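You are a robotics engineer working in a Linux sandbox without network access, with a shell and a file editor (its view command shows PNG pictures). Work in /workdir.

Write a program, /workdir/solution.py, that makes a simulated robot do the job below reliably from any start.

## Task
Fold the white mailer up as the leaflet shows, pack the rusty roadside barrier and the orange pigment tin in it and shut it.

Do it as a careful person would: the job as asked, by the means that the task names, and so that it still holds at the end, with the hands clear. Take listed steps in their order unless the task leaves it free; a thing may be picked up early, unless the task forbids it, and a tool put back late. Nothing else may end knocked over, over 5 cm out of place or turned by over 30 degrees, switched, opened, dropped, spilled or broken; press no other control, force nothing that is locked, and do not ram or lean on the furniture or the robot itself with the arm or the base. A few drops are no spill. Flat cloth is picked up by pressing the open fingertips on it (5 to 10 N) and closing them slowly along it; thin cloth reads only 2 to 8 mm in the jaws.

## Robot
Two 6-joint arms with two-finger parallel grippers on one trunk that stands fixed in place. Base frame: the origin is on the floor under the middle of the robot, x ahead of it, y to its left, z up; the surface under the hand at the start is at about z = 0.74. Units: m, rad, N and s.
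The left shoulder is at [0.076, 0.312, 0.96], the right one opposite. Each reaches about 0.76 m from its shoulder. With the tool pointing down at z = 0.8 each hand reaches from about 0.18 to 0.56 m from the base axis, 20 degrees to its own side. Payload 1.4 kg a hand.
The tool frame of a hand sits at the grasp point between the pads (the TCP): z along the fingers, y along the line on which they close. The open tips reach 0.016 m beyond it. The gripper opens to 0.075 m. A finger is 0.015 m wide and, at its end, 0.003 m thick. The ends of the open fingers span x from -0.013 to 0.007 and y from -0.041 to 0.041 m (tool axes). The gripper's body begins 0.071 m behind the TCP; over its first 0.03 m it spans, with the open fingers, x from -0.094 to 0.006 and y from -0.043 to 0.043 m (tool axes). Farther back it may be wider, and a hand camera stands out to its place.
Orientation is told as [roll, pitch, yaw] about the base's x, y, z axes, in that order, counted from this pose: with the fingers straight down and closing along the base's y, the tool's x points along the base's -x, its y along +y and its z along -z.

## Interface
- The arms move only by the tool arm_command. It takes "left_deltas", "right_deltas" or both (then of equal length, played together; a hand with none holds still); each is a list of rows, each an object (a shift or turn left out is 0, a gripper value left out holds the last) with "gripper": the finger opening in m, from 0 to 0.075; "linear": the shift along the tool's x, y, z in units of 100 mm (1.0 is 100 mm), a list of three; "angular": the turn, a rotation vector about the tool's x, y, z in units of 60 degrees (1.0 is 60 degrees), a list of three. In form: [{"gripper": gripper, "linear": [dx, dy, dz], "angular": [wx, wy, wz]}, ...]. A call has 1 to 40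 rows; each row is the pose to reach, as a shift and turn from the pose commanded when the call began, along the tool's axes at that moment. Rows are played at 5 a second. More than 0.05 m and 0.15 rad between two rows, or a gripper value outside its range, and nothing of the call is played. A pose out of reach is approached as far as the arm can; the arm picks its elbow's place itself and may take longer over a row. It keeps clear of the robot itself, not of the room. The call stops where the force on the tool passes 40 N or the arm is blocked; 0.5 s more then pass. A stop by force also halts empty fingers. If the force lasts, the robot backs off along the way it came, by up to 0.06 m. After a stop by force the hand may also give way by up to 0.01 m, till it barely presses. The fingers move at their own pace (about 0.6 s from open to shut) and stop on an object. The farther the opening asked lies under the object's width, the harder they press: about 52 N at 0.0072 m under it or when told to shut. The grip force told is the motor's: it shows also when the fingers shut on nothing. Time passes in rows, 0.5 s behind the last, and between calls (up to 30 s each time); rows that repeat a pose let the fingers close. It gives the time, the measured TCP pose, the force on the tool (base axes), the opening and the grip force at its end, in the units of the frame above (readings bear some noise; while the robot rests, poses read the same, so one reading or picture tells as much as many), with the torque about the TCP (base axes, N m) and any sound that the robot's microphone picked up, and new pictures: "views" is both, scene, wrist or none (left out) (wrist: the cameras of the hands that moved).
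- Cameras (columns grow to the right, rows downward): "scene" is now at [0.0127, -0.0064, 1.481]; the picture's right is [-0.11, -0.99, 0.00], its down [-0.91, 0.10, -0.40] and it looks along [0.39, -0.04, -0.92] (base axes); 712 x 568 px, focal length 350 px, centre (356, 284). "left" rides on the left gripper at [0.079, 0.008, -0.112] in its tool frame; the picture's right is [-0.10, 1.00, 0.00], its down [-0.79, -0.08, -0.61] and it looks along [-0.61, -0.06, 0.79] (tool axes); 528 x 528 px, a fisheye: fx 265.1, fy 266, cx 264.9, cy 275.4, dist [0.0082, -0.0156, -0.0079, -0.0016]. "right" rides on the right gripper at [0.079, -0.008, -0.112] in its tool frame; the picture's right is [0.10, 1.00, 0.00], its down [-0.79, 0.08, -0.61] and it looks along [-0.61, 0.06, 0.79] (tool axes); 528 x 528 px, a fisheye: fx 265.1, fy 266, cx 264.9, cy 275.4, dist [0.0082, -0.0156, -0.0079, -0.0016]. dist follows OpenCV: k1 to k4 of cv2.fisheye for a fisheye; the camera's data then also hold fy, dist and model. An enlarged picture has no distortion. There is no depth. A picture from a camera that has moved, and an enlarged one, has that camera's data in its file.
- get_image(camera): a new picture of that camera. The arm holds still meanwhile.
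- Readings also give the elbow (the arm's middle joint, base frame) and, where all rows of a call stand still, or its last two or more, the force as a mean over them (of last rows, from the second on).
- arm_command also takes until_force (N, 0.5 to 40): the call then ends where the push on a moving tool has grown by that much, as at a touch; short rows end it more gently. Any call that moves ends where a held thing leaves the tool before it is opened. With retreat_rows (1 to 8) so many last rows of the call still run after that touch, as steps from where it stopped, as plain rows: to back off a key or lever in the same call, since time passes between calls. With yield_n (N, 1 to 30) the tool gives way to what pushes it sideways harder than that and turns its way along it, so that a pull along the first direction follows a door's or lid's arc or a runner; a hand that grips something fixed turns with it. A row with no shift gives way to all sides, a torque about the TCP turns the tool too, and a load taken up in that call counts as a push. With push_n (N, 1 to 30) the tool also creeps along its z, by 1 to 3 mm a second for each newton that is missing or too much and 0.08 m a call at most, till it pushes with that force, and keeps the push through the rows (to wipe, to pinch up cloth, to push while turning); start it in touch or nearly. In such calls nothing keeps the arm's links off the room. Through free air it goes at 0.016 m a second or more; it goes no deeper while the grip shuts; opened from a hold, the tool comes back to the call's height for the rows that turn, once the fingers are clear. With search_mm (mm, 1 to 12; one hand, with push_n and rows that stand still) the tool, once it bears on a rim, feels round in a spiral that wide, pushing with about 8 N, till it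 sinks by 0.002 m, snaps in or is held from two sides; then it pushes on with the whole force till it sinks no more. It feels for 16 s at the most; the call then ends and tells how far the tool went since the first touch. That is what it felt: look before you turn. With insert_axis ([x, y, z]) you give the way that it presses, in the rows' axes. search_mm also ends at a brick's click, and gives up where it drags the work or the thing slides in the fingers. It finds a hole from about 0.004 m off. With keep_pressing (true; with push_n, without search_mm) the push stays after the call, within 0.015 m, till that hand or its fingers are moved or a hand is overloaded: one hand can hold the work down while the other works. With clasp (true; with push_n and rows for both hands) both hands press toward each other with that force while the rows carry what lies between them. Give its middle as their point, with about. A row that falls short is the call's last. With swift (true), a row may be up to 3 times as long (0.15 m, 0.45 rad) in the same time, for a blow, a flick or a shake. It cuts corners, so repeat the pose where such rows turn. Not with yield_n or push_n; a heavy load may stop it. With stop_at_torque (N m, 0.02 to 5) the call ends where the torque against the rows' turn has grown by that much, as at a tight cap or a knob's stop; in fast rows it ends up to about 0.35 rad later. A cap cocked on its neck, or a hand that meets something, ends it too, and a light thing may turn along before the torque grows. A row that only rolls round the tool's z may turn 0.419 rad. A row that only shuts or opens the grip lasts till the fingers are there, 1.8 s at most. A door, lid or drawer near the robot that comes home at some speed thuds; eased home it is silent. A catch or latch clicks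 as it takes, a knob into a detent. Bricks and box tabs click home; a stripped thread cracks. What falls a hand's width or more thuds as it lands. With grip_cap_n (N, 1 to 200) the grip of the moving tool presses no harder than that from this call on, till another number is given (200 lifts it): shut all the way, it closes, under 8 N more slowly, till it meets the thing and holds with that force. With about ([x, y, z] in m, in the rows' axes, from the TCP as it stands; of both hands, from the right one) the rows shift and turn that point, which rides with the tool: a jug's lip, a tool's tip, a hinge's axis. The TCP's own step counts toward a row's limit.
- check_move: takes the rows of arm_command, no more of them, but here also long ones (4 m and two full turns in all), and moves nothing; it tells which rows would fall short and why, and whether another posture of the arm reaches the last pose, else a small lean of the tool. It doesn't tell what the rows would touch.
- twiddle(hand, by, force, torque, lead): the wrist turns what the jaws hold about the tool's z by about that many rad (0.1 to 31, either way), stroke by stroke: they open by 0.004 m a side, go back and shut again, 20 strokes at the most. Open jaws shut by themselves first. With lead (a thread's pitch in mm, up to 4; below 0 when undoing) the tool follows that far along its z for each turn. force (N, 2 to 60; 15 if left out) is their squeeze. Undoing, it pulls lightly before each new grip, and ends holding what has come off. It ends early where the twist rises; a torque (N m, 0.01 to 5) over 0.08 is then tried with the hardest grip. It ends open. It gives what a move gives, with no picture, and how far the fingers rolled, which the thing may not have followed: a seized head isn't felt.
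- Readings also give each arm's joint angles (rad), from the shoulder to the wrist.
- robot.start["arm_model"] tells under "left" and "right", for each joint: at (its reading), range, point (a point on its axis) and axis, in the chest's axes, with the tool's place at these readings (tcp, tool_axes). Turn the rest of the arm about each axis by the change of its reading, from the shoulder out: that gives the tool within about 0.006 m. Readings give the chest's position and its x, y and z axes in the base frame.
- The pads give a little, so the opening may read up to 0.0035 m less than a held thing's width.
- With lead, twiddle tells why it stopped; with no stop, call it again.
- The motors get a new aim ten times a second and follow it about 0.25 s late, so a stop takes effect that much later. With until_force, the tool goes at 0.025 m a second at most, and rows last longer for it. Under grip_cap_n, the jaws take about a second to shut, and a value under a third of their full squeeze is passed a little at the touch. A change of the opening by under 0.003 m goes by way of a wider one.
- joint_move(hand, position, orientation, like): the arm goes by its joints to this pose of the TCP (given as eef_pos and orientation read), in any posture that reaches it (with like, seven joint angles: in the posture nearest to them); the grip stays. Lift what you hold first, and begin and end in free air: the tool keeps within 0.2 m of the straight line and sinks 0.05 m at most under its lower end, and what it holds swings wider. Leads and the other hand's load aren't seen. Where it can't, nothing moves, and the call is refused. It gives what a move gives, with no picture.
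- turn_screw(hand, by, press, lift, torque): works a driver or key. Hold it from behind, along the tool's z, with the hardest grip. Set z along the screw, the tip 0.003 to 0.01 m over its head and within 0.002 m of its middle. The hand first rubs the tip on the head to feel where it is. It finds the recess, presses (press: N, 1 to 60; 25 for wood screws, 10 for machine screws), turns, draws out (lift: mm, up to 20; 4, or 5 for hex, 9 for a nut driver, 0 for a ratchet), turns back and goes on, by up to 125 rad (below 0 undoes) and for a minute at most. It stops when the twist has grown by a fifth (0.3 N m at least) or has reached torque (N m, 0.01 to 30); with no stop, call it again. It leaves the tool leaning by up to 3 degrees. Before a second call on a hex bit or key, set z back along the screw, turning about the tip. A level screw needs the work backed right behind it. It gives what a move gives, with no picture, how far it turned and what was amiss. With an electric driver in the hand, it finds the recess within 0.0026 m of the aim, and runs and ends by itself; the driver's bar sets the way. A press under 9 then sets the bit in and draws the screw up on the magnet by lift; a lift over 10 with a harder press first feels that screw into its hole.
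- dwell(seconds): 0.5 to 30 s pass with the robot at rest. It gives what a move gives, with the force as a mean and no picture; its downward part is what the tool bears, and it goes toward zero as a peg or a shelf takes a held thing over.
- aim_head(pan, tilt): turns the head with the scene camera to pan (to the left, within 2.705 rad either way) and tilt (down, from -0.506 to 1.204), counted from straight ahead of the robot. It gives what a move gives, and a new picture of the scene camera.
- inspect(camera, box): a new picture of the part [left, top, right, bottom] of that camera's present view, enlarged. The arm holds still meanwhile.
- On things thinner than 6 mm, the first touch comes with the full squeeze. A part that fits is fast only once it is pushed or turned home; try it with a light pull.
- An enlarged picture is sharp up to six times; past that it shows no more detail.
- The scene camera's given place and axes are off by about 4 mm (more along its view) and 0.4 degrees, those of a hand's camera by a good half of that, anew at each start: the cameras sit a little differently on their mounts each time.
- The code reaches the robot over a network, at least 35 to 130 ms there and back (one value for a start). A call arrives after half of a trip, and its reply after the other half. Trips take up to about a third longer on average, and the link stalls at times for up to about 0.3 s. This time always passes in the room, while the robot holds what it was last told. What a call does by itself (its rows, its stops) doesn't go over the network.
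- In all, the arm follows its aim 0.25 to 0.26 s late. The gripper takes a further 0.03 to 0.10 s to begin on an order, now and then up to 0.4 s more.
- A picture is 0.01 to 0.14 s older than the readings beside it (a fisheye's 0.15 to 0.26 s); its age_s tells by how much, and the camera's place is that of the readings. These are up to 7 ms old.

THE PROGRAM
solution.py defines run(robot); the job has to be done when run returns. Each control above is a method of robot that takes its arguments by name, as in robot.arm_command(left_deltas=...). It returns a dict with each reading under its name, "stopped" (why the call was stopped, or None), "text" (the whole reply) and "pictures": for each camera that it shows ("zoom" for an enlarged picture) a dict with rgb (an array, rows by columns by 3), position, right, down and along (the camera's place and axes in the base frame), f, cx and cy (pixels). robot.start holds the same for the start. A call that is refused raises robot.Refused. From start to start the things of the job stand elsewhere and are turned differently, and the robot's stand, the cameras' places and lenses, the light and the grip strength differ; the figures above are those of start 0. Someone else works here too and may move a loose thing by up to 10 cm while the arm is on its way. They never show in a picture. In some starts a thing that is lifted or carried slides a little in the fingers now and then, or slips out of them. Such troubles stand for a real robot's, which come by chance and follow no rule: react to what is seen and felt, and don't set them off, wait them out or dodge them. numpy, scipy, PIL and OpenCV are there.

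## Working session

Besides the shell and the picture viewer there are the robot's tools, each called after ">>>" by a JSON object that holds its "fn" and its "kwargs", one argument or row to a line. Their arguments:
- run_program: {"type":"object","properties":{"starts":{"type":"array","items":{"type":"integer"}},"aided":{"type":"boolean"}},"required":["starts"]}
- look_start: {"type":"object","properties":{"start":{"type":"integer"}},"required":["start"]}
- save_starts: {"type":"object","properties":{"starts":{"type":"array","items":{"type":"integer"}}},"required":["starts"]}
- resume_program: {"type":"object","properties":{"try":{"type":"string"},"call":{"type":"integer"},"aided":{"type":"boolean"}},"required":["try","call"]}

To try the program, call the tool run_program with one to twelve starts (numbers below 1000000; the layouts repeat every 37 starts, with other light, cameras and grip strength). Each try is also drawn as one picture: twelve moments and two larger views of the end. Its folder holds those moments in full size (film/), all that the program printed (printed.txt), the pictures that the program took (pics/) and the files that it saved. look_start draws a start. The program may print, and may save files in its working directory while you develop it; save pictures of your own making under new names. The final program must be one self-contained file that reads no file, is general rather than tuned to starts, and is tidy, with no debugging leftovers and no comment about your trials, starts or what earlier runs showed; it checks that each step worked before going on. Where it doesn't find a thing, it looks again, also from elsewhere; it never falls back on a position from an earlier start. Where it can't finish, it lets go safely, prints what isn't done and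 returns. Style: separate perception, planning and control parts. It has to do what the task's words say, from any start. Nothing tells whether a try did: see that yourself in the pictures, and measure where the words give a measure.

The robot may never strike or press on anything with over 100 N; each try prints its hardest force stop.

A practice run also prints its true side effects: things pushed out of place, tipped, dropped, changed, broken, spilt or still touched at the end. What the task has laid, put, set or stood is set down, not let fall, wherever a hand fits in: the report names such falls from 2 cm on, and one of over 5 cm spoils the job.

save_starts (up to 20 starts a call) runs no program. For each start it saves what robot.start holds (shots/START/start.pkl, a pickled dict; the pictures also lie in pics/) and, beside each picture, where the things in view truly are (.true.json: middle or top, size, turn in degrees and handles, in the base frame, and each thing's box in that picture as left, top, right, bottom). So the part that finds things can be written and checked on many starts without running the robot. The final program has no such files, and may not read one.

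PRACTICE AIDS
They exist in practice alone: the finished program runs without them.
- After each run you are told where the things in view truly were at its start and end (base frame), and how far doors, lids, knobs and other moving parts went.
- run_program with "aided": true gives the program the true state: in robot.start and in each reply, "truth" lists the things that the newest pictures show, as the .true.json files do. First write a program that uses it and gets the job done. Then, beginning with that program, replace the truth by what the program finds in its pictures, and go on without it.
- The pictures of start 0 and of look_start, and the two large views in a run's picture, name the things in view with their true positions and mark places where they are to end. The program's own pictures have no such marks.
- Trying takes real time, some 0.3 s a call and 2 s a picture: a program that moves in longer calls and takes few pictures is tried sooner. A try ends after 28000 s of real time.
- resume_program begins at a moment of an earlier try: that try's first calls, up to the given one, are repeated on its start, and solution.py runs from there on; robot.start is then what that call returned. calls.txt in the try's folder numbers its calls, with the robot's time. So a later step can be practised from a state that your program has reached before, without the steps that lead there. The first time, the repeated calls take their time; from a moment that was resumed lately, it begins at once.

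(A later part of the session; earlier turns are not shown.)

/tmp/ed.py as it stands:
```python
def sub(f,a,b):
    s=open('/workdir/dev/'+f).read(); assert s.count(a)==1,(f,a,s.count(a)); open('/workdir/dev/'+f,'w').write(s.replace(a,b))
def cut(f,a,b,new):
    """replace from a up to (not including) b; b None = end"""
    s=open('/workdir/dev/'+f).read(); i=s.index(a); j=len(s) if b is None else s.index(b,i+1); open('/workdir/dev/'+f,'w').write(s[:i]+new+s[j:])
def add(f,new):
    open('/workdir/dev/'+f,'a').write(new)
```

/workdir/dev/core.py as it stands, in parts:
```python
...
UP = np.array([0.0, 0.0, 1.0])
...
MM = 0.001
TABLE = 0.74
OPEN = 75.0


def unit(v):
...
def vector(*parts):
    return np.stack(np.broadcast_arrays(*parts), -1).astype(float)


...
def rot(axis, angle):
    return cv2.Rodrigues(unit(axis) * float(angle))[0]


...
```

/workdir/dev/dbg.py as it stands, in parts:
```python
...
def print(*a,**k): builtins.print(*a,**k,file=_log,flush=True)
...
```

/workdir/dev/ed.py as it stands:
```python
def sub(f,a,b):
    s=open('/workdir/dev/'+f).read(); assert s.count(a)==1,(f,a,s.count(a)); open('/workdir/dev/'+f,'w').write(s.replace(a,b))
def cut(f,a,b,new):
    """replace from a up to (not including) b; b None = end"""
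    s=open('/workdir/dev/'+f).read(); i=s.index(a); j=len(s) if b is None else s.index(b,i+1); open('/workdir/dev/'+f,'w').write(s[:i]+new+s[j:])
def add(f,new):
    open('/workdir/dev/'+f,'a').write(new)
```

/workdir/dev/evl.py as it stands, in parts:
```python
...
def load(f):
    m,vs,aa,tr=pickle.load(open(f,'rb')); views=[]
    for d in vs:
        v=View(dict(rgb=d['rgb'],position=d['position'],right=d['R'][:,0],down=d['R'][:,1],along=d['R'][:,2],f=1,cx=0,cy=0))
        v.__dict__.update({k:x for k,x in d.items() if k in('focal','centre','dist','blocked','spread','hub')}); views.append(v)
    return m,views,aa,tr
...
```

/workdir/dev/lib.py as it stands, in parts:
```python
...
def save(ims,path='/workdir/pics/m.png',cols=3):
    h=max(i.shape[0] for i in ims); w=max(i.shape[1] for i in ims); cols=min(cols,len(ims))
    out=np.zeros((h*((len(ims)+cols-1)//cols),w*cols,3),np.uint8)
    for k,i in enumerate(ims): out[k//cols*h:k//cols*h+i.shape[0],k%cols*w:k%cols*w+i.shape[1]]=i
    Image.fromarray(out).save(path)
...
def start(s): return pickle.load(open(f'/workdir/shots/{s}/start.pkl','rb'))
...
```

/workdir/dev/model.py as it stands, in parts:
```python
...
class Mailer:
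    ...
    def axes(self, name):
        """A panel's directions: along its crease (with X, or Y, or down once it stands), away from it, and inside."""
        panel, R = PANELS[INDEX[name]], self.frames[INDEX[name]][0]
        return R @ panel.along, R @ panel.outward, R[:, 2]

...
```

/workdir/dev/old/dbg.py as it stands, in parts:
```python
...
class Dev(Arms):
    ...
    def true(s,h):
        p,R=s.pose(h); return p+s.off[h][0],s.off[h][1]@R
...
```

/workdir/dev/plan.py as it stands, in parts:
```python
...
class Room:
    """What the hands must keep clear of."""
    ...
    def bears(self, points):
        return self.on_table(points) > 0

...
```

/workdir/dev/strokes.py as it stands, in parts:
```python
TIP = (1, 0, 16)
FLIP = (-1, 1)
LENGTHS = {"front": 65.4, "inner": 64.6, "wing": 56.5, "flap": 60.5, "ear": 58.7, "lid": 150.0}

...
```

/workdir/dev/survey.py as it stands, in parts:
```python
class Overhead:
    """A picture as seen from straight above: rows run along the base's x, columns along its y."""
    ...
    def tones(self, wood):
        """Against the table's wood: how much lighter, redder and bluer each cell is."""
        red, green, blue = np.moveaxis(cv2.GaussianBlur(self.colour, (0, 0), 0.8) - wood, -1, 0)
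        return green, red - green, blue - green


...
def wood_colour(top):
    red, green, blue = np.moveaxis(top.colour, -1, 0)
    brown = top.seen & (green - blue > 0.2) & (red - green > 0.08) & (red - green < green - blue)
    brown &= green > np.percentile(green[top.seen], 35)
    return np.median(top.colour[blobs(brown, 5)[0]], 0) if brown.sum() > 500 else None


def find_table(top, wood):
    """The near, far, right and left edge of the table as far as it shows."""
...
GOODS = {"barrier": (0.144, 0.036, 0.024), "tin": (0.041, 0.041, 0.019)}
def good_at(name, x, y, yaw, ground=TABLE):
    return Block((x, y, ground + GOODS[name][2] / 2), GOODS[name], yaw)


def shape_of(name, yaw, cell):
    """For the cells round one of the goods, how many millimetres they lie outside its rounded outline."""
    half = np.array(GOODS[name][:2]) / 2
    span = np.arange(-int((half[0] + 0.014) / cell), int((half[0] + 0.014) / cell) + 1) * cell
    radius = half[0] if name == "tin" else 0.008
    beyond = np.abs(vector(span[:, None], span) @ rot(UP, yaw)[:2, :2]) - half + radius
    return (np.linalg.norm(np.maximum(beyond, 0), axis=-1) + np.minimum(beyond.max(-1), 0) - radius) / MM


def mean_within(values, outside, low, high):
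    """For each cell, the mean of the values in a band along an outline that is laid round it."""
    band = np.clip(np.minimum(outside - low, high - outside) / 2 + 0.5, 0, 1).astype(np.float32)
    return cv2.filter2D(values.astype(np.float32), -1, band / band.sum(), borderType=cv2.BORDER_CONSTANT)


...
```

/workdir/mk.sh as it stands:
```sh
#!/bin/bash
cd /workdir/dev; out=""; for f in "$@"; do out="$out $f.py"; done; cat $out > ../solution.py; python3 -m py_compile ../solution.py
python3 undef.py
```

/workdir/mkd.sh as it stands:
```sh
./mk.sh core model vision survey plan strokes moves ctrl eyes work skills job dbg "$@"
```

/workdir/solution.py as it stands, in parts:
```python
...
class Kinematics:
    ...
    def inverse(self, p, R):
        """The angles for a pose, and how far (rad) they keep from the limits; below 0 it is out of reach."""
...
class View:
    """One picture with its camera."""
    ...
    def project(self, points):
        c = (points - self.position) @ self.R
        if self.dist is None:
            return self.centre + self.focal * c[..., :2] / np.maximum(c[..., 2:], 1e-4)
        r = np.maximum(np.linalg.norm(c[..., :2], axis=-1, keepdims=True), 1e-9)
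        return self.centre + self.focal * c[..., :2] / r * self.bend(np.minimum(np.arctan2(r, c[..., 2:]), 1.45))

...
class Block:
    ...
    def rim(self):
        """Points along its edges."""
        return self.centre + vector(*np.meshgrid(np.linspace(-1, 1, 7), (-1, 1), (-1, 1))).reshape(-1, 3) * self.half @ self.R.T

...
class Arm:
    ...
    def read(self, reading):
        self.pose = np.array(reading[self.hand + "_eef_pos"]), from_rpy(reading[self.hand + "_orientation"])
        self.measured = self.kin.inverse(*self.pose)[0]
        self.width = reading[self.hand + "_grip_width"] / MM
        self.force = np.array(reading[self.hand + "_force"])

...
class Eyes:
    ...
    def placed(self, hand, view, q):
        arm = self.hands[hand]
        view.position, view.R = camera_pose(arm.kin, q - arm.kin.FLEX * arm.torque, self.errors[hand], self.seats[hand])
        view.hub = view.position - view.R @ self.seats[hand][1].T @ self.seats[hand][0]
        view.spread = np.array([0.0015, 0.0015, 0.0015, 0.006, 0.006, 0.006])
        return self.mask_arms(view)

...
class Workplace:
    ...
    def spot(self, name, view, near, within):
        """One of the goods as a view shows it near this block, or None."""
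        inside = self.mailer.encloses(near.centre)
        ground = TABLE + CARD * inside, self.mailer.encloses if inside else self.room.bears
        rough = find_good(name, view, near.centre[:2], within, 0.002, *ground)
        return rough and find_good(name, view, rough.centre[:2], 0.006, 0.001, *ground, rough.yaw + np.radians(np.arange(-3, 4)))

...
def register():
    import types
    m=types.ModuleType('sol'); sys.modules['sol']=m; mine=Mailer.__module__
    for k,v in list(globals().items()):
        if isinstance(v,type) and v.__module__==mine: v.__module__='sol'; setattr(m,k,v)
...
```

View /workdir/start0/pics/000_scene.png

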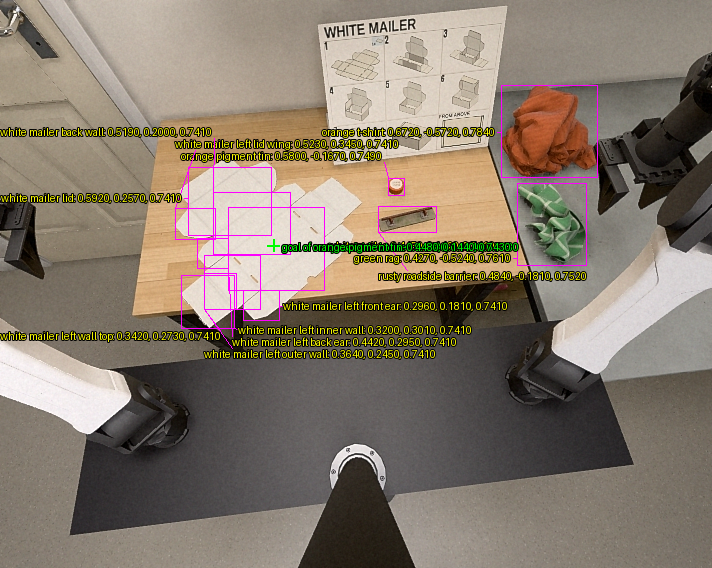

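```bash
cd /workdir; cat dev/lib.py; for s in 1 2; do cat runs/061_start$s/log.txt | cut -c1-250; ls runs/061_start$s/pics | grep -v json | tail -14 | tr '\n' ' '; done; sed -n 1,75p dev/vision.py
```

```text
import json,sys,os,glob,pickle
from PIL import Image
for _f in os.environ.get('PARTS','core model vision').split(): exec(open(f'/workdir/dev/{_f}.py').read())
np.set_printoptions(precision=4, suppress=True, linewidth=200)
def loadpic(path):
    path=path[:-4] if path.endswith('.png') else path
    d=json.load(open(path+'.json')); d['rgb']=np.array(Image.open(path+'.png').convert('RGB')); return d
def overlay(view,m,scale=2,all=True):
    im=cv2.resize(view.rgb,None,fx=scale,fy=scale,interpolation=cv2.INTER_CUBIC).copy()
    panel,place,pix,nor=outline_in(view,m.frames)
    if len(pix):
      off,f=find_edges(view,pix,nor,3)
      for p,o,ff in zip(pix,off,f):
        c=(0,255,0) if ff and abs(o)<1.3 else (255,0,0)
        cv2.circle(im,tuple(np.round(((p+0.5)*scale-0.5)*16).astype(int).tolist()),16,c,-1,cv2.LINE_AA,4)
    return im
def save(ims,path='/workdir/pics/m.png',cols=3):
    h=max(i.shape[0] for i in ims); w=max(i.shape[1] for i in ims); cols=min(cols,len(ims))
    out=np.zeros((h*((len(ims)+cols-1)//cols),w*cols,3),np.uint8)
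    for k,i in enumerate(ims): out[k//cols*h:k//cols*h+i.shape[0],k%cols*w:k%cols*w+i.shape[1]]=i
    Image.fromarray(out).save(path)
def truth(s,cam='scene'):
    return {x['name']:x for x in json.load(open(f'/workdir/shots/{s}/pics/000_{cam}.true.json'))['things']}
def start(s): return pickle.load(open(f'/workdir/shots/{s}/start.pkl','rb'))
def recs(d):
    out=[]; f=open(d+'/rec.pkl','rb')
    try:
        while True: out.append(pickle.load(f))
    except EOFError: return out
def lastrun(): return sorted(glob.glob('/workdir/runs/*'))[-1]
>> sur
[ 0.175  0.725 -0.33   0.56 ]  @370,285,-112 {'next table': ([0.6, -0.66, 0.74], 0), 'leaflet': ([0.663, -0.153, 0.849], -2)}
== sur call 5 t=9 real=12
>> cal
Traceback (most recent call last):
  File "solution.py", line 2481, in stages
    print('>>',n); f(J); checkpoint(J,n)
                   ~^^^
  File "solution.py", line 2490, in cal
    s=J.calibrate(); print(len(s),'sights',[(h,np.degrees(J.eyes.errors[h][:6]).round(1),(J.eyes.errors[h][6:9]*1000).round(1)) for h in HANDS],J.eyes.head_error*1000)
  File "solution.py", line 1855, in calibrate
    self.find_goods(GOODS)
    ~~~~~~~~~~~~~~~^^^^^^^
  File "solution.py", line 1820, in find_goods
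    raise Stuck(f"the {name} isn't to be seen")
sol.Stuck: the barrier isn't to be seen

034_right.png 037_right.png 040_right.png 043_right.png 046_zoom.png 047_zoom.png 048_scene.png 049_zoom.png 050_scene.png 051_zoom.png 052_scene.png 053_zoom.png 054_scene.png 055_zoom.png >> sur
[ 0.265  0.845 -0.485  0.42 ]  @435,180,-40 {'next table': ([0.6, -0.815, 0.74], 0), 'leaflet': ([0.728, -0.224, 0.849], -5)}
== sur call 5 t=10 real=12
>> cal
Traceback (most recent call last):
  File "solution.py", line 2481, in stages
    print('>>',n); f(J); checkpoint(J,n)
                   ~^^^
  File "solution.py", line 2490, in cal
    s=J.calibrate(); print(len(s),'sights',[(h,np.degrees(J.eyes.errors[h][:6]).round(1),(J.eyes.errors[h][6:9]*1000).round(1)) for h in HANDS],J.eyes.head_error*1000)
  File "solution.py", line 1855, in calibrate
    self.find_goods(GOODS)
    ~~~~~~~~~~~~~~~^^^^^^^
  File "solution.py", line 1820, in find_goods
    raise Stuck(f"the {name} isn't to be seen")
sol.Stuck: the barrier isn't to be seen

035_right.png 037_right.png 041_right.png 043_right.png 046_zoom.png 047_zoom.png 048_scene.png 049_zoom.png 050_scene.png 051_zoom.png 052_scene.png 053_zoom.png 054_scene.png 055_zoom.png 

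class View:
    """One picture with its camera."""

    def __init__(self, picture):
        self.rgb = np.asarray(picture["rgb"])
        self.position = np.array(picture["position"], float)
        u, _, vt = np.linalg.svd(np.column_stack([picture[k] for k in ("right", "down", "along")]))
        self.R = u @ vt
        self.focal = np.array([picture["f"], picture.get("fy", picture["f"])])
        self.centre = np.array([picture["cx"], picture["cy"]])
        self.dist = picture["dist"] if picture.get("model") == "fisheye" else None
        smooth = cv2.GaussianBlur(self.rgb.astype(np.float32), (0, 0), 0.7) + 12
        self.tones = np.dstack([smooth[..., 2], np.log(smooth[..., 2] / smooth[..., 0])])
        self.blocked = np.zeros(self.rgb.shape[:2], bool)
        self.spread = np.r_[[0.004] * 3, [0.007] * 3]
        self.hub = self.position.copy()

    def bend(self, angle):
        return angle * (1 + sum(k * angle ** (2 * i + 2) for i, k in enumerate(self.dist)))

    def project(self, points):
        c = (points - self.position) @ self.R
        if self.dist is None:
            return self.centre + self.focal * c[..., :2] / np.maximum(c[..., 2:], 1e-4)
        r = np.maximum(np.linalg.norm(c[..., :2], axis=-1, keepdims=True), 1e-9)
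        return self.centre + self.focal * c[..., :2] / r * self.bend(np.minimum(np.arctan2(r, c[..., 2:]), 1.45))

    def rays(self, pixels):
        d = (np.asarray(pixels, float) - self.centre) / self.focal
        if self.dist is not None:
            r = np.maximum(np.linalg.norm(d, axis=-1, keepdims=True), 1e-9)
            table = np.linspace(0, 1.3, 200)
            d = d / r * np.tan(np.interp(r, self.bend(table), table))
        return np.concatenate([d, np.ones_like(d[..., :1])], -1) @ self.R.T

    def on_plane(self, pixels, z):
        d = self.rays(pixels)
        return self.position + d * (z - self.position[2]) / d[..., 2:]

    def sample(self, image, pixels):
        pixels = pixels.astype(np.float32)
        return cv2.remap(image, pixels[..., 0], pixels[..., 1], cv2.INTER_LINEAR, borderMode=cv2.BORDER_REPLICATE)

    def sees(self, pixels):
        i = np.round(pixels).astype(int)
        ok = ((i >= 2) & (i < np.array(self.rgb.shape[1::-1]) - 2)).all(-1)
        ok[ok] = ~self.blocked[i[ok][:, 1], i[ok][:, 0]]
        return ok

    def nudge(self, step):
        turn = cv2.Rodrigues(step[3:])[0]
        self.position = self.hub + step[:3] + turn @ (self.position - self.hub)
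        self.hub = self.hub + step[:3]
        self.R = turn @ self.R


def edge_samples():
    """Points along all cut edges and folds: their panel, place, direction, way out of the card, and if it is cut."""
    rows = []
    for i, p in enumerate(PANELS):
        for cut in p.cuts:
            for a, b in zip(cut[:-1], cut[1:]):
                length = np.linalg.norm(b - a)
                if length < 0.005:
                    continue
                along = (b - a) / length
                out = np.array([along[1], -along[0]])
                if p.holds(((a + b) / 2 + out * 0.0015)[None])[0]:
                    out = -out
                count = int(round(length / 0.004))
                rows += [(i, *(a + (b - a) * (k + 0.5) / count), 0, *along, 0, *out, 0, 1) for k in range(count)]
        if p.parent:
            half = np.ptp(p.outline @ p.axis[:2]) / 2
```

```bash
cd /workdir; python3 - <<'E'
from PIL import Image
fs=['runs/061_start1/pics/048_scene.png','runs/061_start1/pics/049_zoom.png','runs/061_start2/pics/048_scene.png','runs/061_start2/pics/049_zoom.png']
W=Image.new('RGB',(1200,960))
for i,f in enumerate(fs): W.paste(Image.open(f).resize((600,480)),(i%2*600,i//2*480))
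W.save('pics/m.png')
E
for s in 0 16 6; do echo S$s; grep -n -m3 -B6 ASTRAY runs/061_start$s/log.txt | cut -c1-200| head -16; done
```

```text
S0
8->> aside
9-  plan(1) the barrier R 0.0 turn=-48 end=-80 lean=-1
10-  [47] picked R tip[277, -170, -4] err[-1, -2, -4] w=35.4 F[-1, -1, 2] |  @445,142,-52
11-  [54] set R tip[356, -216, 0] err[-1, 1, 0] w=35.4 F[0, 0, 0] |  @445,142,-52
12-  left at [ 0.509 -0.273  0.755] [ 0.509 -0.272  0.752] 17.0
13-  plan(2) the tin R 2.6 turn=10 end=40 lean=-24
14:  !! ASTRAY File "solution.py", line 2105, in pick
--
104-  [270] gripped L tip[-96, 80, 45] err[-1, 0, 2] w=2.0 F[-1, -2, 1] | back=18 @340,192,-88 z2 tilt1
105-   !! call 271 the arm can: row 18 (row 18: the arm would meet the robot's body; short by 0.01 m and 0.07 rad)
106-  [271] led L tip[-97, 32, 37] err[0, 0, 0] w=2.0 F[0, -8, 23] | back=71 @340,192,-88
107-  [274] look 596/652 front=35 back=19 Lbe=76 Linner=46 Rbe=74 Rtop=-4 Rinner=34 @345,191,-87 | true:  332,191,-87
108-  plan(4) the left back ear L 14.8 along=9 out=34 pitch=38 flip=-1
109-   !! call 276 the arm can: row 3 (row 3: joint 4 at its end (1 is at the shoulder); short by 0.025 m and 0.07 rad)
110:  !! ASTRAY File "solution.py", line 1765, in go
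--
S16
5-12 sights [('left', array([-1.7, -0.9,  0.8, -4.9,  3.2, -5.6]), array([ 1.9,  2.3, -2. ])), ('right', array([-2.2,  0.9, -0.3,  0.5,  0.1, -1.4]), array([ 1.4, -0.3, -0.2]))] [ 12.525  -2.214   2.1
6-  [40] look 390/391  @328,277,-61 | true:  311,281,-60
7-== cal call 40 t=110 real=183
8->> aside
9-  plan(1) the barrier R 0.1 turn=-73 end=-126 lean=5
10-   !! call 41  the arm can: row 28 (row 28: the arm would meet the robot's body; short by 0.009 m and 0.035 rad)
11:  !! ASTRAY File "solution.py", line 1765, in go
12-  [46] look 390/391  @328,277,-61 | true:  311,281,-60
13-  plan(2) the tin R 2.3 turn=34 end=-61 lean=-22
14-  [57] picked R tip[306, 22, 3] err[1, 0, -2] w=39.7 F[-1, 3, 1] |  @311,281,-60
15-  [62] set R tip[567, -150, 3] err[-2, -3, -3] w=39.7 F[0, -3, 1] |  @311,281,-60
16-  left at [ 0.47  -0.288  0.749] [ 0.469 -0.286  0.749] 0.0
17-  plan(1) the barrier R 0.0 turn=-19 end=-180 lean=-0
18:  !! ASTRAY File "solution.py", line 2105, in pick
S6
4->> cal
5-12 sights [('left', array([-0.2, -0.4,  0.6,  0.8,  1.9, -0.3]), array([ 0. , -2.2, -1. ])), ('right', array([ 0.1,  0.5, -0. ,  0.9, -0.5, -0.3]), array([0.9, 1.1, 1. ]))] [-7.981 -4.63   6.849  2.
6-  [40] look 413/413  @446,195,10 | true:  451,191,10
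7-== cal call 40 t=91 real=143
8->> aside
9-  plan(1) the barrier R 0.0 turn=-149 end=-8 lean=-0
10:  !! ASTRAY File "solution.py", line 2105, in pick
--
12-  plan(1) the tin R 0.0 turn=-71 end=-57 lean=0
13-  [55] picked R tip[-214, -368, 2] err[-2, 1, -2] w=39.6 F[0, 0, -1] |  @451,191,10
14-  [62] set R tip[-251, -406, 2] err[0, 1, -2] w=39.6 F[0, 0, 2] |  @451,191,10
15-  left at [ 0.272 -0.249  0.75 ] [ 0.27  -0.251  0.749] 0.0
16-  plan(1) the barrier R 0.0 turn=-14 end=-72 lean=0
17-  [73] picked R tip[-207, -262, 3] err[-1, 1, 3] w=2.7 F[1, 1, 7] |  @451,191,10
18:  !! ASTRAY File "solution.py", line 2114, in pick
--
```

View /workdir/pics/m.png

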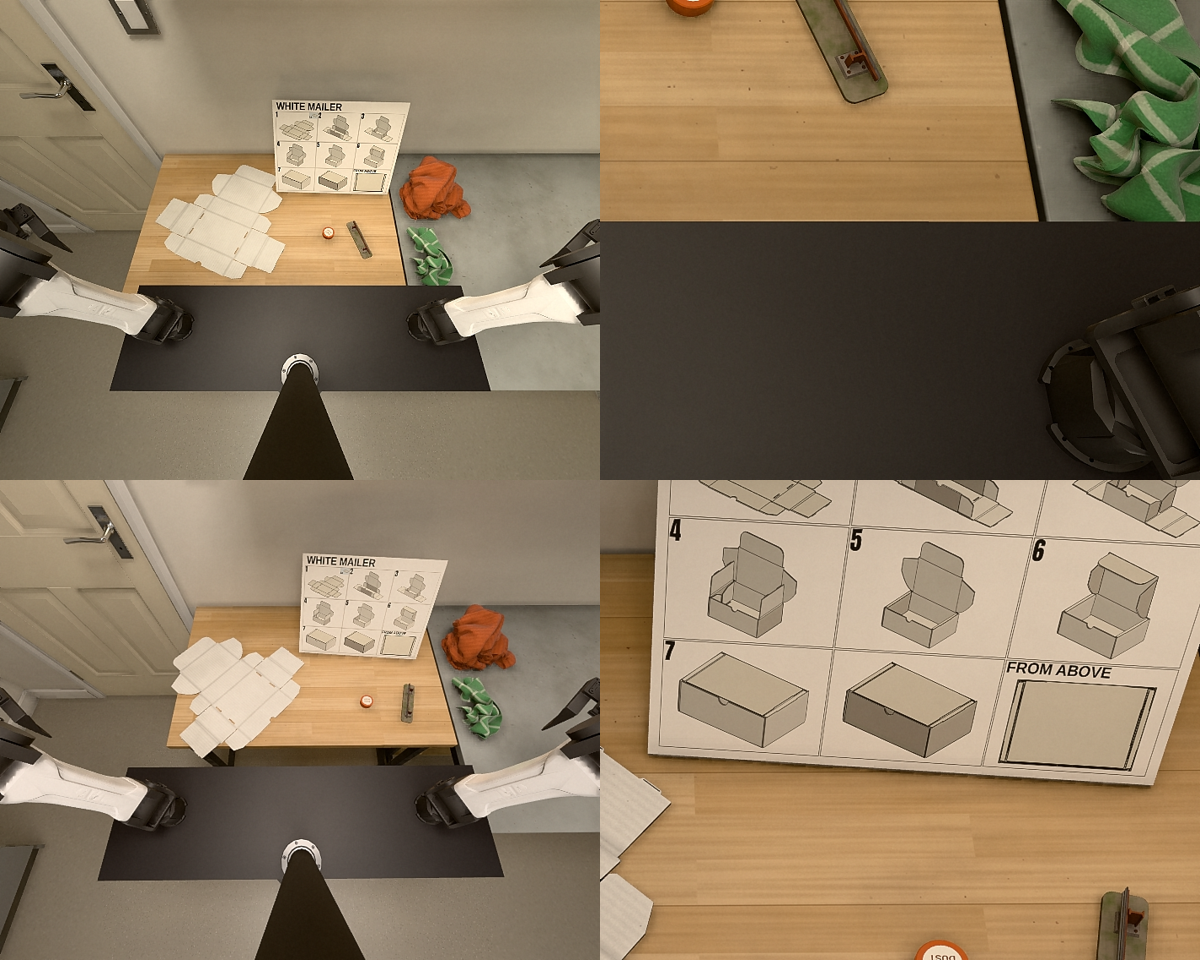

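```bash
cd /workdir; cat dev/fake.py | head -24; for s in 0 16 6; do ls runs/061_start$s/pics | grep -v json | awk -F_ '$1>=41 && $1<=85' | tr '\n' ' '; echo; done; cat runs/061_start6/pics/000_scene.json 2>/dev/null | head -5; ls runs/061_start6 | head -30 | tr '\n' ' '; grep -A2 -E "^#(4[1-9]|7[0-9]) " runs/061_start6/texts.txt | grep '^#' | tr '\n' ';' | cut -c1-900
```

```text
"""dry run: fake.py checkpoint  (perfect arms, looks change nothing)"""
import sys,os,time; os.chdir('/tmp'); cp=sys.argv[1]
src=open('/workdir/solution.py').read().replace("open('/workdir/resume.txt').read().strip()",repr(cp)).replace("_log=open('log.txt','w')","_log=sys.stdout").replace("import builtins, pickle","import sys, builtins, pickle")
exec(src); exec(open('/workdir/dev/why.py').read())
def play(s,hh,rows,**o):
    SPY.n+=1
    for h,poses in [(hh,rows)]:
        a=s[h]; *a.aim,a.opening=poses[-1]; a.adrift=False; a.width={40:68,28:36,33:41}.get(round(a.opening),max(a.opening,3))
        a.measured=a.target-a.offsets-a.kin.sag(a.target)+a.kin.FLEX*a.torque; a.pose=a.kin.forward(a.measured)[:2]; SPY.t+=0.2*len(poses)+0.6
    s.clicks+=1; return True
Hands.play=play
def instrument(cls):
    cls.look=lambda s,*a,**k:None; cls.find_goods=lambda s,n:None; cls.spot=lambda s,n,v,near,w:near; Eyes.wrist=lambda s,h:None; cls.find_again=lambda s:setattr(s,"mailer",s.mailer.folded(s.mailer.locked())); globals()["peek"]=lambda J:0; cp0=globals()["checkpoint"]; globals()["checkpoint"]=lambda J,n:(cp0(J,n),print(est_line(J.mailer)))
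    ch=Planner.choose
    def choose2(s,hand,build,ranges,*a,**k):
        t=time.time(); c,v=ch(s,hand,build,ranges,*a,**k)
        if not getattr(s,'quiet',0):
            print(f"  plan {hand[0].upper()} {c:.1f}",' '.join(f'{k}={x:.0f}' for k,x in v.items()),f'{time.time()-t:.1f}s')
            if c>float(os.environ.get('WHY',1e9)): print(why(s,hand,build(**v),*a[:1]))
        return c,v
    Planner.choose=choose2
tell=lambda *a:None; snap=tell
class R: start={'time':1}; Refused=Exception; dwell=lambda **k:{}
run(R)
042_right.png 045_zoom.png 046_zoom.png 047_scene.png 048_zoom.png 049_scene.png 050_zoom.png 051_zoom.png 054_right.png 073_right.png 075_right.png 078_scene.png 079_zoom.png 080_scene.png 081_zoom.png 082_scene.png 083_zoom.png 084_zoom.png 
041_right.png 043_right.png 046_zoom.png 047_zoom.png 048_scene.png 049_zoom.png 050_scene.png 051_zoom.png 052_zoom.png 059_scene.png 060_zoom.png 061_scene.png 062_zoom.png 063_scene.png 064_zoom.png 067_right.png 082_right.png 085_right.png 
042_right.png 045_zoom.png 046_zoom.png 047_scene.png 048_zoom.png 049_scene.png 050_zoom.png 051_zoom.png 054_right.png 057_scene.png 058_zoom.png 059_scene.png 060_zoom.png 061_scene.png 062_zoom.png 064_right.png 081_right.png 083_right.png 
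{"position": [0.0173, 0.0092, 1.4853], "right": [0.1448, -0.9895, 0.0], "down": [-0.8798, -0.1288, -0.4575], "along": [0.4527, 0.0663, -0.8892], "f": 332.5, "cx": 356.0, "cy": 284.0, "age_s": 0.032}calls.txt cp_aside.pkl cp_cal.pkl cp_sur.pkl film film.png log.txt look040.pkl look045.pkl look077.pkl look084.pkl look094.pkl look097.pkl look107.pkl look110.pkl look121.pkl look125.pkl look133.pkl look137.pkl look147.pkl look151.pkl look161.pkl look166.pkl look172.pkl look178.pkl ov040.jpg ov045.jpg ov077.jpg ov084.jpg ov094.jpg #41 arm_command {'right_deltas': 26};#42 get_image {'camera': 'right'};#43 arm_command {'right_deltas': 26};#44 aim_head {'pan': 0.0, 'tilt': 1.15};#45 inspect {'camera': 'scene', 'box': 4};#46 aim_head {'pan': 0.0, 'tilt': 1.15};#47 inspect {'camera': 'scene', 'box': 4};#48 aim_head {'pan': 0.0, 'tilt': 1.15};#49 inspect {'camera': 'scene', 'box': 4};#50 arm_command {'right_deltas': 16};#70 arm_command {'right_deltas': 1};#71 arm_command {'right_deltas': 1};#72 arm_command {'right_deltas': 4};#73 arm_command {'grip_cap_n': 25, 'right_deltas': 2};#74 arm_command {'right_deltas': 13};#75 arm_command {'right_deltas': 23};#76 aim_head {'pan': 0.0, 'tilt': 1.15};#77 inspect {'camera': 'scene', 'box': 4};#78 aim_head {'pan': 0.0, 'tilt': 1.15};#79 inspect {'camera': 'scene', 'box': 4};#80 aim_head {'pan': 0.0, 'tilt': 1.15};
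```

```bash
cd /workdir; python3 - <<'E'
from PIL import Image
fs=['runs/061_start0/pics/054_right.png','runs/061_start16/pics/082_right.png','runs/061_start6/pics/042_right.png','runs/061_start6/pics/081_right.png','runs/061_start6/pics/064_right.png','runs/061_start0/pics/042_right.png']
W=Image.new('RGB',(1320,880))
for i,f in enumerate(fs): W.paste(Image.open(f).resize((440,440)),(i%3*440,i//3*440))
W.save('pics/m.png')
E
```

```text
(no output)
```

View /workdir/pics/m.png

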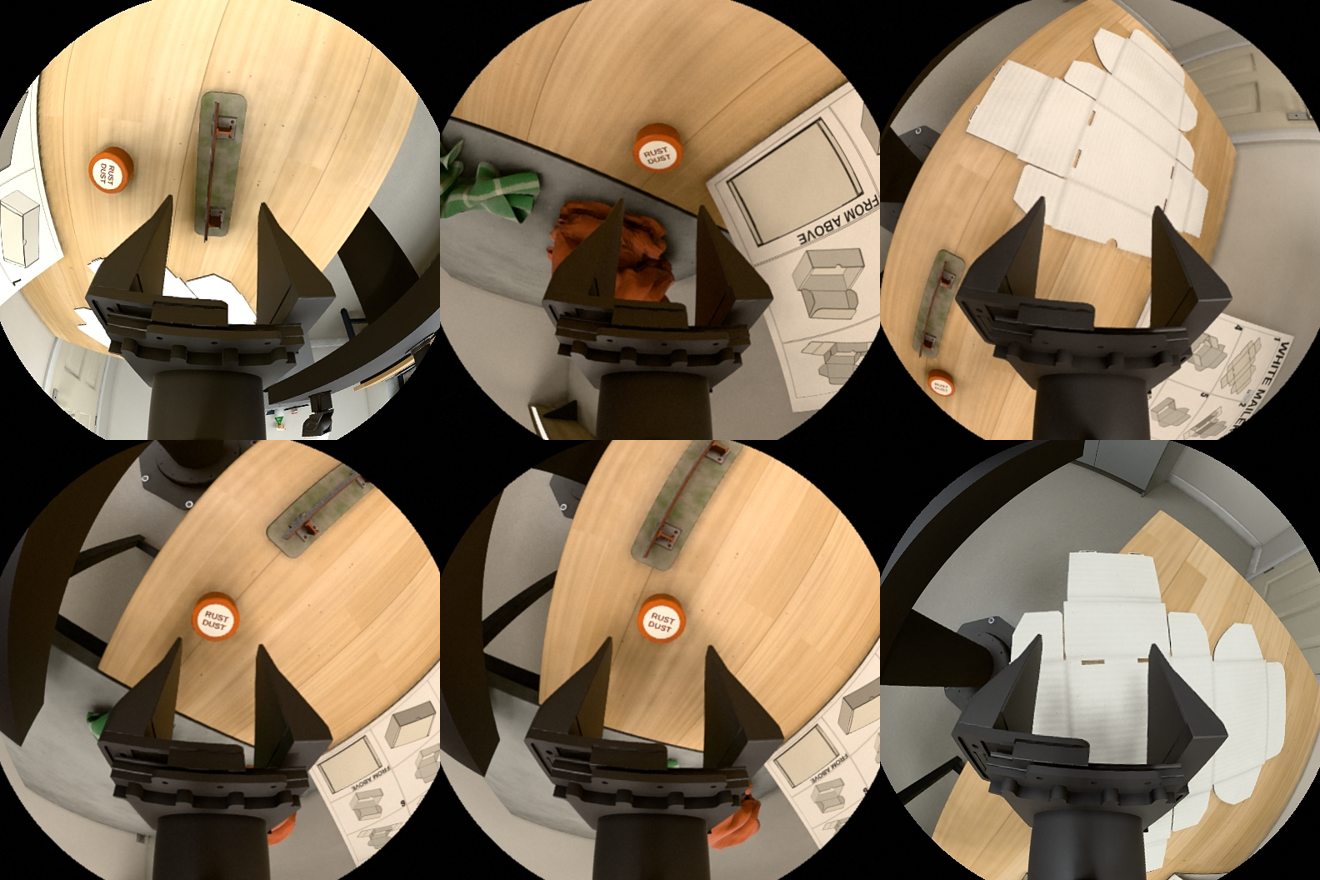

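```bash
cd /workdir; sed -n 40,58p runs/061_start6/calls.txt | cut -c1-150; python3 - <<'E'
from PIL import Image
import glob
fs=[]
for s,a,b in ((0,55,72),(16,68,100),(6,52,80)):
    l=[f for f in sorted(glob.glob(f'runs/061_start{s}/pics/*_right.png')) if a<=int(f.split('/')[-1][:3])<=b]; print(l)
E
ls runs/061_start6/pics | grep -v json | sed -n 14,40p | tr '\n' ' '; grep -E "^#[0-9]+ (get_image|inspect|aim_head)" runs/061_start6/texts.txt | sed -n 14,40p | cut -d' ' -f1,2,4 | tr '\n' ' '
```

```text
40 91.3 s inspect
41 97.9 s arm_command
42 98.0 s get_image
43 104.3 s arm_command
44 105.4 s aim_head
45 106.1 s inspect
46 107.4 s aim_head
47 107.5 s inspect
48 109.0 s aim_head
49 109.1 s inspect
50 113.5 s arm_command
51 113.6 s get_image
52 115.0 s arm_command
53 115.8 s arm_command
54 117.0 s arm_command
55 119.2 s arm_command
56 120.6 s arm_command
57 122.0 s arm_command
58 123.4 s arm_command
[]
['runs/061_start16/pics/082_right.png', 'runs/061_start16/pics/085_right.png']
['runs/061_start6/pics/054_right.png', 'runs/061_start6/pics/064_right.png']
034_right.png 037_right.png 039_right.png 042_right.png 045_zoom.png 046_zoom.png 047_scene.png 048_zoom.png 049_scene.png 050_zoom.png 051_zoom.png 054_right.png 057_scene.png 058_zoom.png 059_scene.png 060_zoom.png 061_scene.png 062_zoom.png 064_right.png 081_right.png 083_right.png 095_scene.png 096_zoom.png 097_scene.png 098_zoom.png 099_scene.png 100_zoom.png #32 get_image 'right'} #34 inspect 'scene', #35 inspect 'scene', #36 aim_head 0.0, #37 inspect 'scene', #38 aim_head 0.0, #39 inspect 'scene', #40 inspect 'scene', #42 get_image 'right'} #44 aim_head 0.0, #45 inspect 'scene', #46 aim_head 0.0, #47 inspect 'scene', #48 aim_head 0.0, #49 inspect 'scene', #51 get_image 'right'} #65 get_image 'right'} #67 get_image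 'right'} #76 aim_head 0.0, #77 inspect 'scene', #78 aim_head 0.0, #79 inspect 'scene', #80 aim_head 0.0, #81 inspect 'scene', #83 get_image 'left'} #84 inspect 'scene', #93 get_image 'left'} 
```

```bash
cd /workdir; cat > dev/t30.py <<'E'
import os,sys,glob,json,pickle; os.chdir('/tmp')
src=open('/workdir/solution.py').read().replace("_log=open('log.txt','w')","_log=sys.stdout").replace("import builtins, pickle","import sys, builtins, pickle")
exec(src); register()
def loadpic(path):
    path=path[:-4]; d=json.load(open(path+'.json')); d['rgb']=np.array(Image.open(path+'.png').convert('RGB')); return d
def wristview(J,pic,hand='right',width=60):
    view=View(pic); e=J.eyes; R=view.R@e.seats[hand][1].T; arm=J.hands[hand]
    q=arm.kin.inverse(view.position-R@e.seats[hand][0],R)[0]; arm.measured=q; arm.torque=np.zeros(6); arm.width=width
    return e.placed(hand,view,q)
def draw(view,blocks):
    im=view.rgb.copy(); im[view.blocked]=im[view.blocked]*0.6+[0,0,60]
    for b,c in blocks:
        if b is not None:
            for p in view.project(b.rim()): cv2.circle(im,tuple(np.round(p).astype(int).tolist()),1,c,-1)
    return im
def mont(ims,cols=3,w=440):
    ims=[cv2.resize(i,(w,w*i.shape[0]//i.shape[1]),interpolation=cv2.INTER_AREA) for i in ims]; h=max(i.shape[0] for i in ims)
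    out=np.zeros((h*((len(ims)+cols-1)//cols),w*cols,3),np.uint8)
    for k,i in enumerate(ims): out[k//cols*h:k//cols*h+i.shape[0],k%cols*w:k%cols*w+w]=i
    Image.fromarray(out).save('/workdir/pics/m.png')
E
cat > /tmp/a.py <<'E'
exec(open('/workdir/dev/t30.py').read())
ims=[]
for s,n,name in ((6,'054','barrier'),(6,'083','barrier'),(0,'075','tin'),(16,'085','barrier')):
    J=pickle.load(open(f'/workdir/runs/061_start{s}/cp_cal.pkl','rb'))[0]
    v=wristview(J,loadpic(f'/workdir/runs/061_start{s}/pics/{n}_right.png')); b=J.room.blocks[name]; f=J.spot(name,v,b,0.04)
    print(s,b.centre,np.degrees(b.yaw),f and (f.centre,np.degrees(f.yaw))); ims.append(draw(v,[(b,(255,0,0)),(f,(0,255,0))]))
mont(ims,2,528)
E
./mkd.sh e27; python3 /tmp/a.py
```

```text
6 [ 0.275 -0.097  0.752] 89.0 (array([ 0.291, -0.101,  0.752]), np.float64(71.0))
6 [ 0.275 -0.097  0.752] 89.0 (array([ 0.289, -0.1  ,  0.752]), np.float64(74.0))
0 [ 0.594 -0.169  0.749] 0.0 None
16 [ 0.251 -0.016  0.752] 107.0 None
```

View /workdir/pics/m.png

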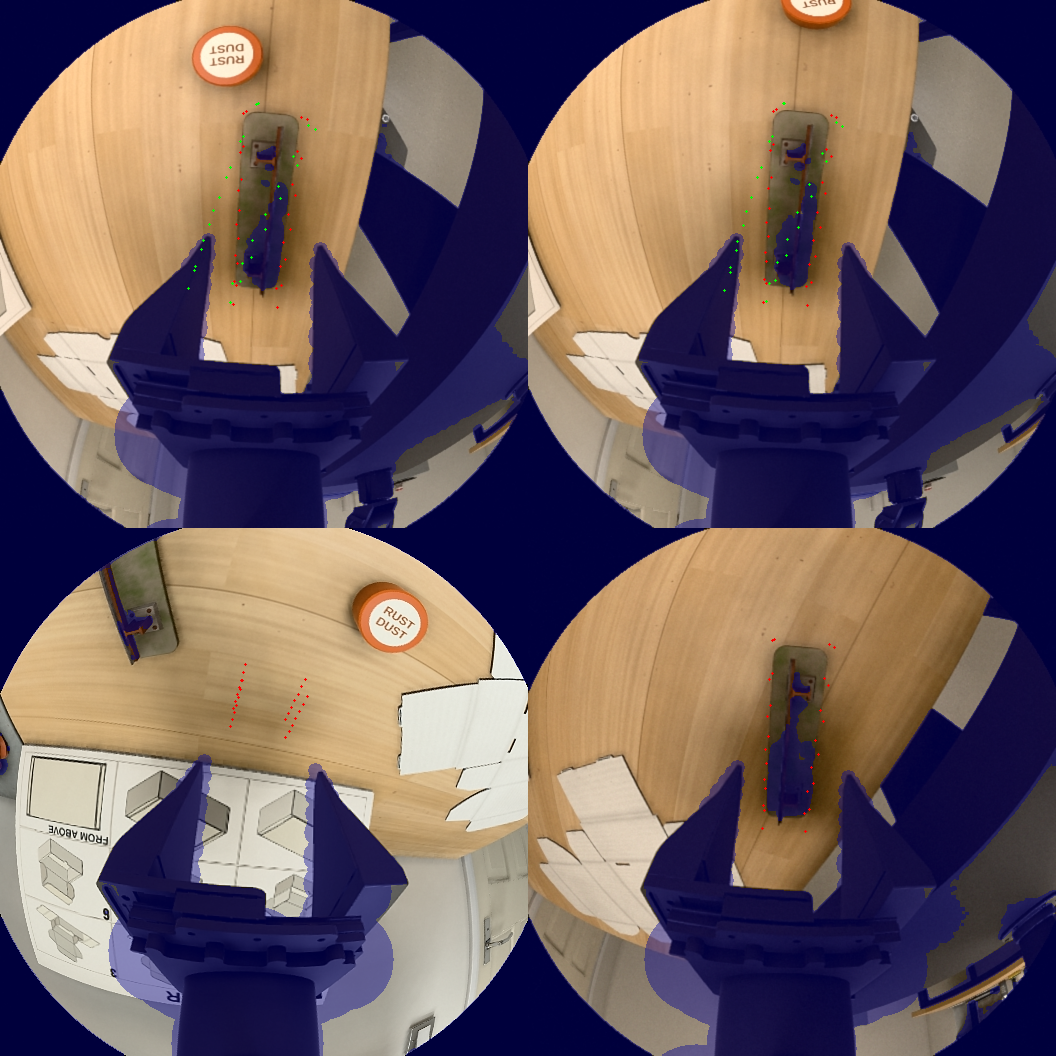

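```bash
cd /workdir; cat > /tmp/p.py <<'E'
from ed import *
cut('survey.py','def mean_within(',None,'''def band(outside, low, high):
    return np.clip(np.minimum(outside - low, high - outside) / 2 + 0.5, 0, 1)


def mean_under(values, stencil):
    """For each cell, the mean of the values under a stencil that is laid round it."""
    return cv2.filter2D(values.astype(np.float32), -1, (stencil / stencil.sum()).astype(np.float32),
                        borderType=cv2.BORDER_CONSTANT)


def tin_scores(top, plain):
    """For each cell, how well an orange ring round it fits the picture."""
    red = top.tones(np.median(top.colour[plain], 0))[1]
    orange, outside = np.where(top.seen, np.clip((red - 0.08) / 0.2, 0, 1), 0.2), shape_of("tin", 0, top.cell)[0]
    rings = (1.0, -4.5, -0.5), (-0.4, -9, -5), (-0.15, 1, 5), (-0.6, 10, 14)
    return sum(weight * mean_under(orange, band(outside, low, high)) for weight, low, high in rings)


def barrier_scores(top, yaw):
    """For each cell, how well a bar round it that is darker than its ground on all sides fits the picture."""
    outside, (along, across) = shape_of("barrier", yaw, top.cell)
    slope = np.stack(np.gradient(top.tones(0)[0], top.cell / MM), -1) @ rot(UP, yaw)[:2, :2]
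    rise = np.tanh(np.maximum(np.abs(slope) - 0.012, 0) / 0.07) * np.sign(slope)
    edge = band(outside, -0.6, 0.6)
    ends = [mean_under(np.maximum(s * rise[..., 0], 0), edge * (s * along > 0.068)) for s in FLIP]
    sides = [mean_under(np.maximum(s * rise[..., 1], 0), edge * (s * across > 0.015)) for s in FLIP]
    return 0.4 * np.minimum(*sides) + 0.15 * sum(sides) + 0.15 * sum(ends)


def find_good(name, view, around, within, cell, ground, on_ground, yaws=np.radians(np.arange(0, 180, 3))):
    """The barrier or the tin, so far at most from a place; None if it isn't there.

    It stands on a plain ground of this height; on_ground tells for places whether they belong to that.
    """
    top = Overhead(view, around - within - 0.09, around + within + 0.09, cell,
                   ground + (GOODS[name][2] if name == "tin" else 0.002))
    plain = on_ground(vector(top.xy[..., 0], top.xy[..., 1], ground))
    places = plain & (np.abs(top.xy - around) < within).all(-1)
    best = 0.27, None
    if places.any() and (plain & top.seen).any():
        for yaw in [0.0] if name == "tin" else yaws:
            score = places * (tin_scores(top, plain & top.seen) if name == "tin" else barrier_scores(top, yaw))
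            if score.max() > best[0]:
                best = score.max(), good_at(name, *top.xy.reshape(-1, 2)[score.argmax()], yaw, ground)
    globals()['SCORE'] = best[0]
    return best[1]
''')
sub('survey.py','''    """For the cells round one of the goods, how many millimetres they lie outside its rounded outline."""''','''    """For the cells round one of the goods, how many millimetres they lie outside its outline, and where in its axes."""''')
sub('survey.py','''    beyond = np.abs(vector(span[:, None], span) @ rot(UP, yaw)[:2, :2]) - half + radius
    return (np.linalg.norm(np.maximum(beyond, 0), axis=-1) + np.minimum(beyond.max(-1), 0) - radius) / MM''','''    local = vector(span[:, None], span) @ rot(UP, yaw)[:2, :2]
    beyond = np.abs(local) - half + radius
    outside = np.linalg.norm(np.maximum(beyond, 0), axis=-1) + np.minimum(beyond.max(-1), 0) - radius
    return outside / MM, np.moveaxis(local, -1, 0)''')
sub('strokes.py','FLIP = (-1, 1)\n','')
sub('core.py','OPEN = 75.0\n','OPEN = 75.0\nFLIP = (-1, 1)\n')
E
PYTHONPATH=dev python3 /tmp/p.py; ./mkd.sh e27; sed -i 's/f and (f.centre,np.degrees(f.yaw)))/f and (f.centre,np.degrees(f.yaw)),SCORE)/' /tmp/a.py; python3 /tmp/a.py
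cat > /tmp/b.py <<'E'
exec(open('/workdir/dev/t30.py').read())
for s in range(20):
    st=pickle.load(open(f'/workdir/shots/{s}/start.pkl','rb')); T={x['name']:x for x in json.load(open(f'/workdir/shots/{s}/pics/000_scene.true.json'))['things']}
    v=View(st['pictures']['scene']); top=Overhead(v,(0.1,-0.6),(0.95,0.75),0.005); wood=wood_colour(top); room=Room()
    room.near,room.far,room.right,room.left=find_table(top,wood); room.far=room.near+0.59
    middle, within = np.array([room.near + 0.18, (room.right + room.left) / 2]), np.array([0.2, 0.46]); out=[]
    for n,k in (('barrier','rusty roadside barrier'),('tin','orange pigment tin')):
        t0=time.time(); f=find_good(n,v,middle,within,0.002,TABLE,room.bears); sc=SCORE; t=T[k]
        find_good(n,v,middle,within,0.002,TABLE,lambda p:room.bears(p)&(np.linalg.norm(p[...,:2]-t['centre'][:2],axis=-1)>0.09))
        out.append(f"{n} {f and np.round((f.centre-t['centre'])[:2]*1000)} {f and round((np.degrees(f.yaw)-t['yaw']+90)%180-90) if n=='barrier' else ''} {sc:.2f}/{SCORE:.2f}")
    print(s,*out)
E
time python3 /tmp/b.py
```

```text
6 [ 0.275 -0.097  0.752] 89.0 (array([ 0.276, -0.098,  0.752]), np.float64(89.0)) 0.63868755
6 [ 0.275 -0.097  0.752] 89.0 (array([ 0.276, -0.098,  0.752]), np.float64(89.0)) 0.6505854
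0 [ 0.594 -0.169  0.749] 0.0 None 0.27
16 [ 0.251 -0.016  0.752] 107.0 (array([ 0.249, -0.013,  0.752]), np.float64(108.0)) 0.5597343
0 barrier [ 6. -5.] 0 0.66/0.30 tin [ 8. -5.]  0.51/0.27
1 barrier [-3.  1.] -2 0.71/0.47 tin [-2.  1.]  0.72/0.32
2 barrier [175. 185.] 11 0.58/0.58 tin [8. 1.]  0.57/0.27
3 barrier [108. 161.] -78 0.64/0.64 tin [5. 1.]  0.45/0.27
4 barrier [169. 241.] 0 0.72/0.72 tin [7. 5.]  0.53/0.27
5 barrier [-17. 201.] -76 0.69/0.69 tin [3. 4.]  0.60/0.27
6 barrier [168.  24.] -89 0.72/0.72 tin [-3. 13.]  0.35/0.27
7 barrier [3. 6.] -1 0.60/0.49 tin [3. 6.]  0.73/0.27
8 barrier [ -6. 437.] -34 0.62/0.62 tin [2. 1.]  0.63/0.27
9 barrier [8. 5.] 1 0.55/0.27 tin [6. 5.]  0.45/0.27
10 barrier [ 10. 409.] -18 0.57/0.57 tin [ 2. -2.]  0.42/0.27
11 barrier [9. 1.] 2 0.71/0.65 tin [ 9. -1.]  0.73/0.27
12 barrier [184.  40.] 31 0.62/0.62 tin [5. 0.]  0.59/0.27
13 barrier [170. 386.] 16 0.53/0.53 tin [-8.  6.]  0.57/0.27
14 barrier [ 3. -6.] 0 0.67/0.63 tin [ 3. -6.]  0.76/0.27
15 barrier [-6. -3.] -2 0.71/0.33 tin [-8. -4.]  0.55/0.27
16 barrier [-77. 458.] -18 0.74/0.74 tin [-6.  3.]  0.66/0.31
17 barrier [ 26. 386.] 18 0.60/0.60 tin [ 1. -5.]  0.44/0.27
18 barrier [-3.  3.] -1 0.77/0.56 tin [-1.  3.]  0.75/0.27
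19 barrier [ 98. 474.] 0 0.69/0.69 tin [-3.  4.]  0.59/0.27
real	2m15.241s
user	2m10.615s
sys	0m0.392s
```

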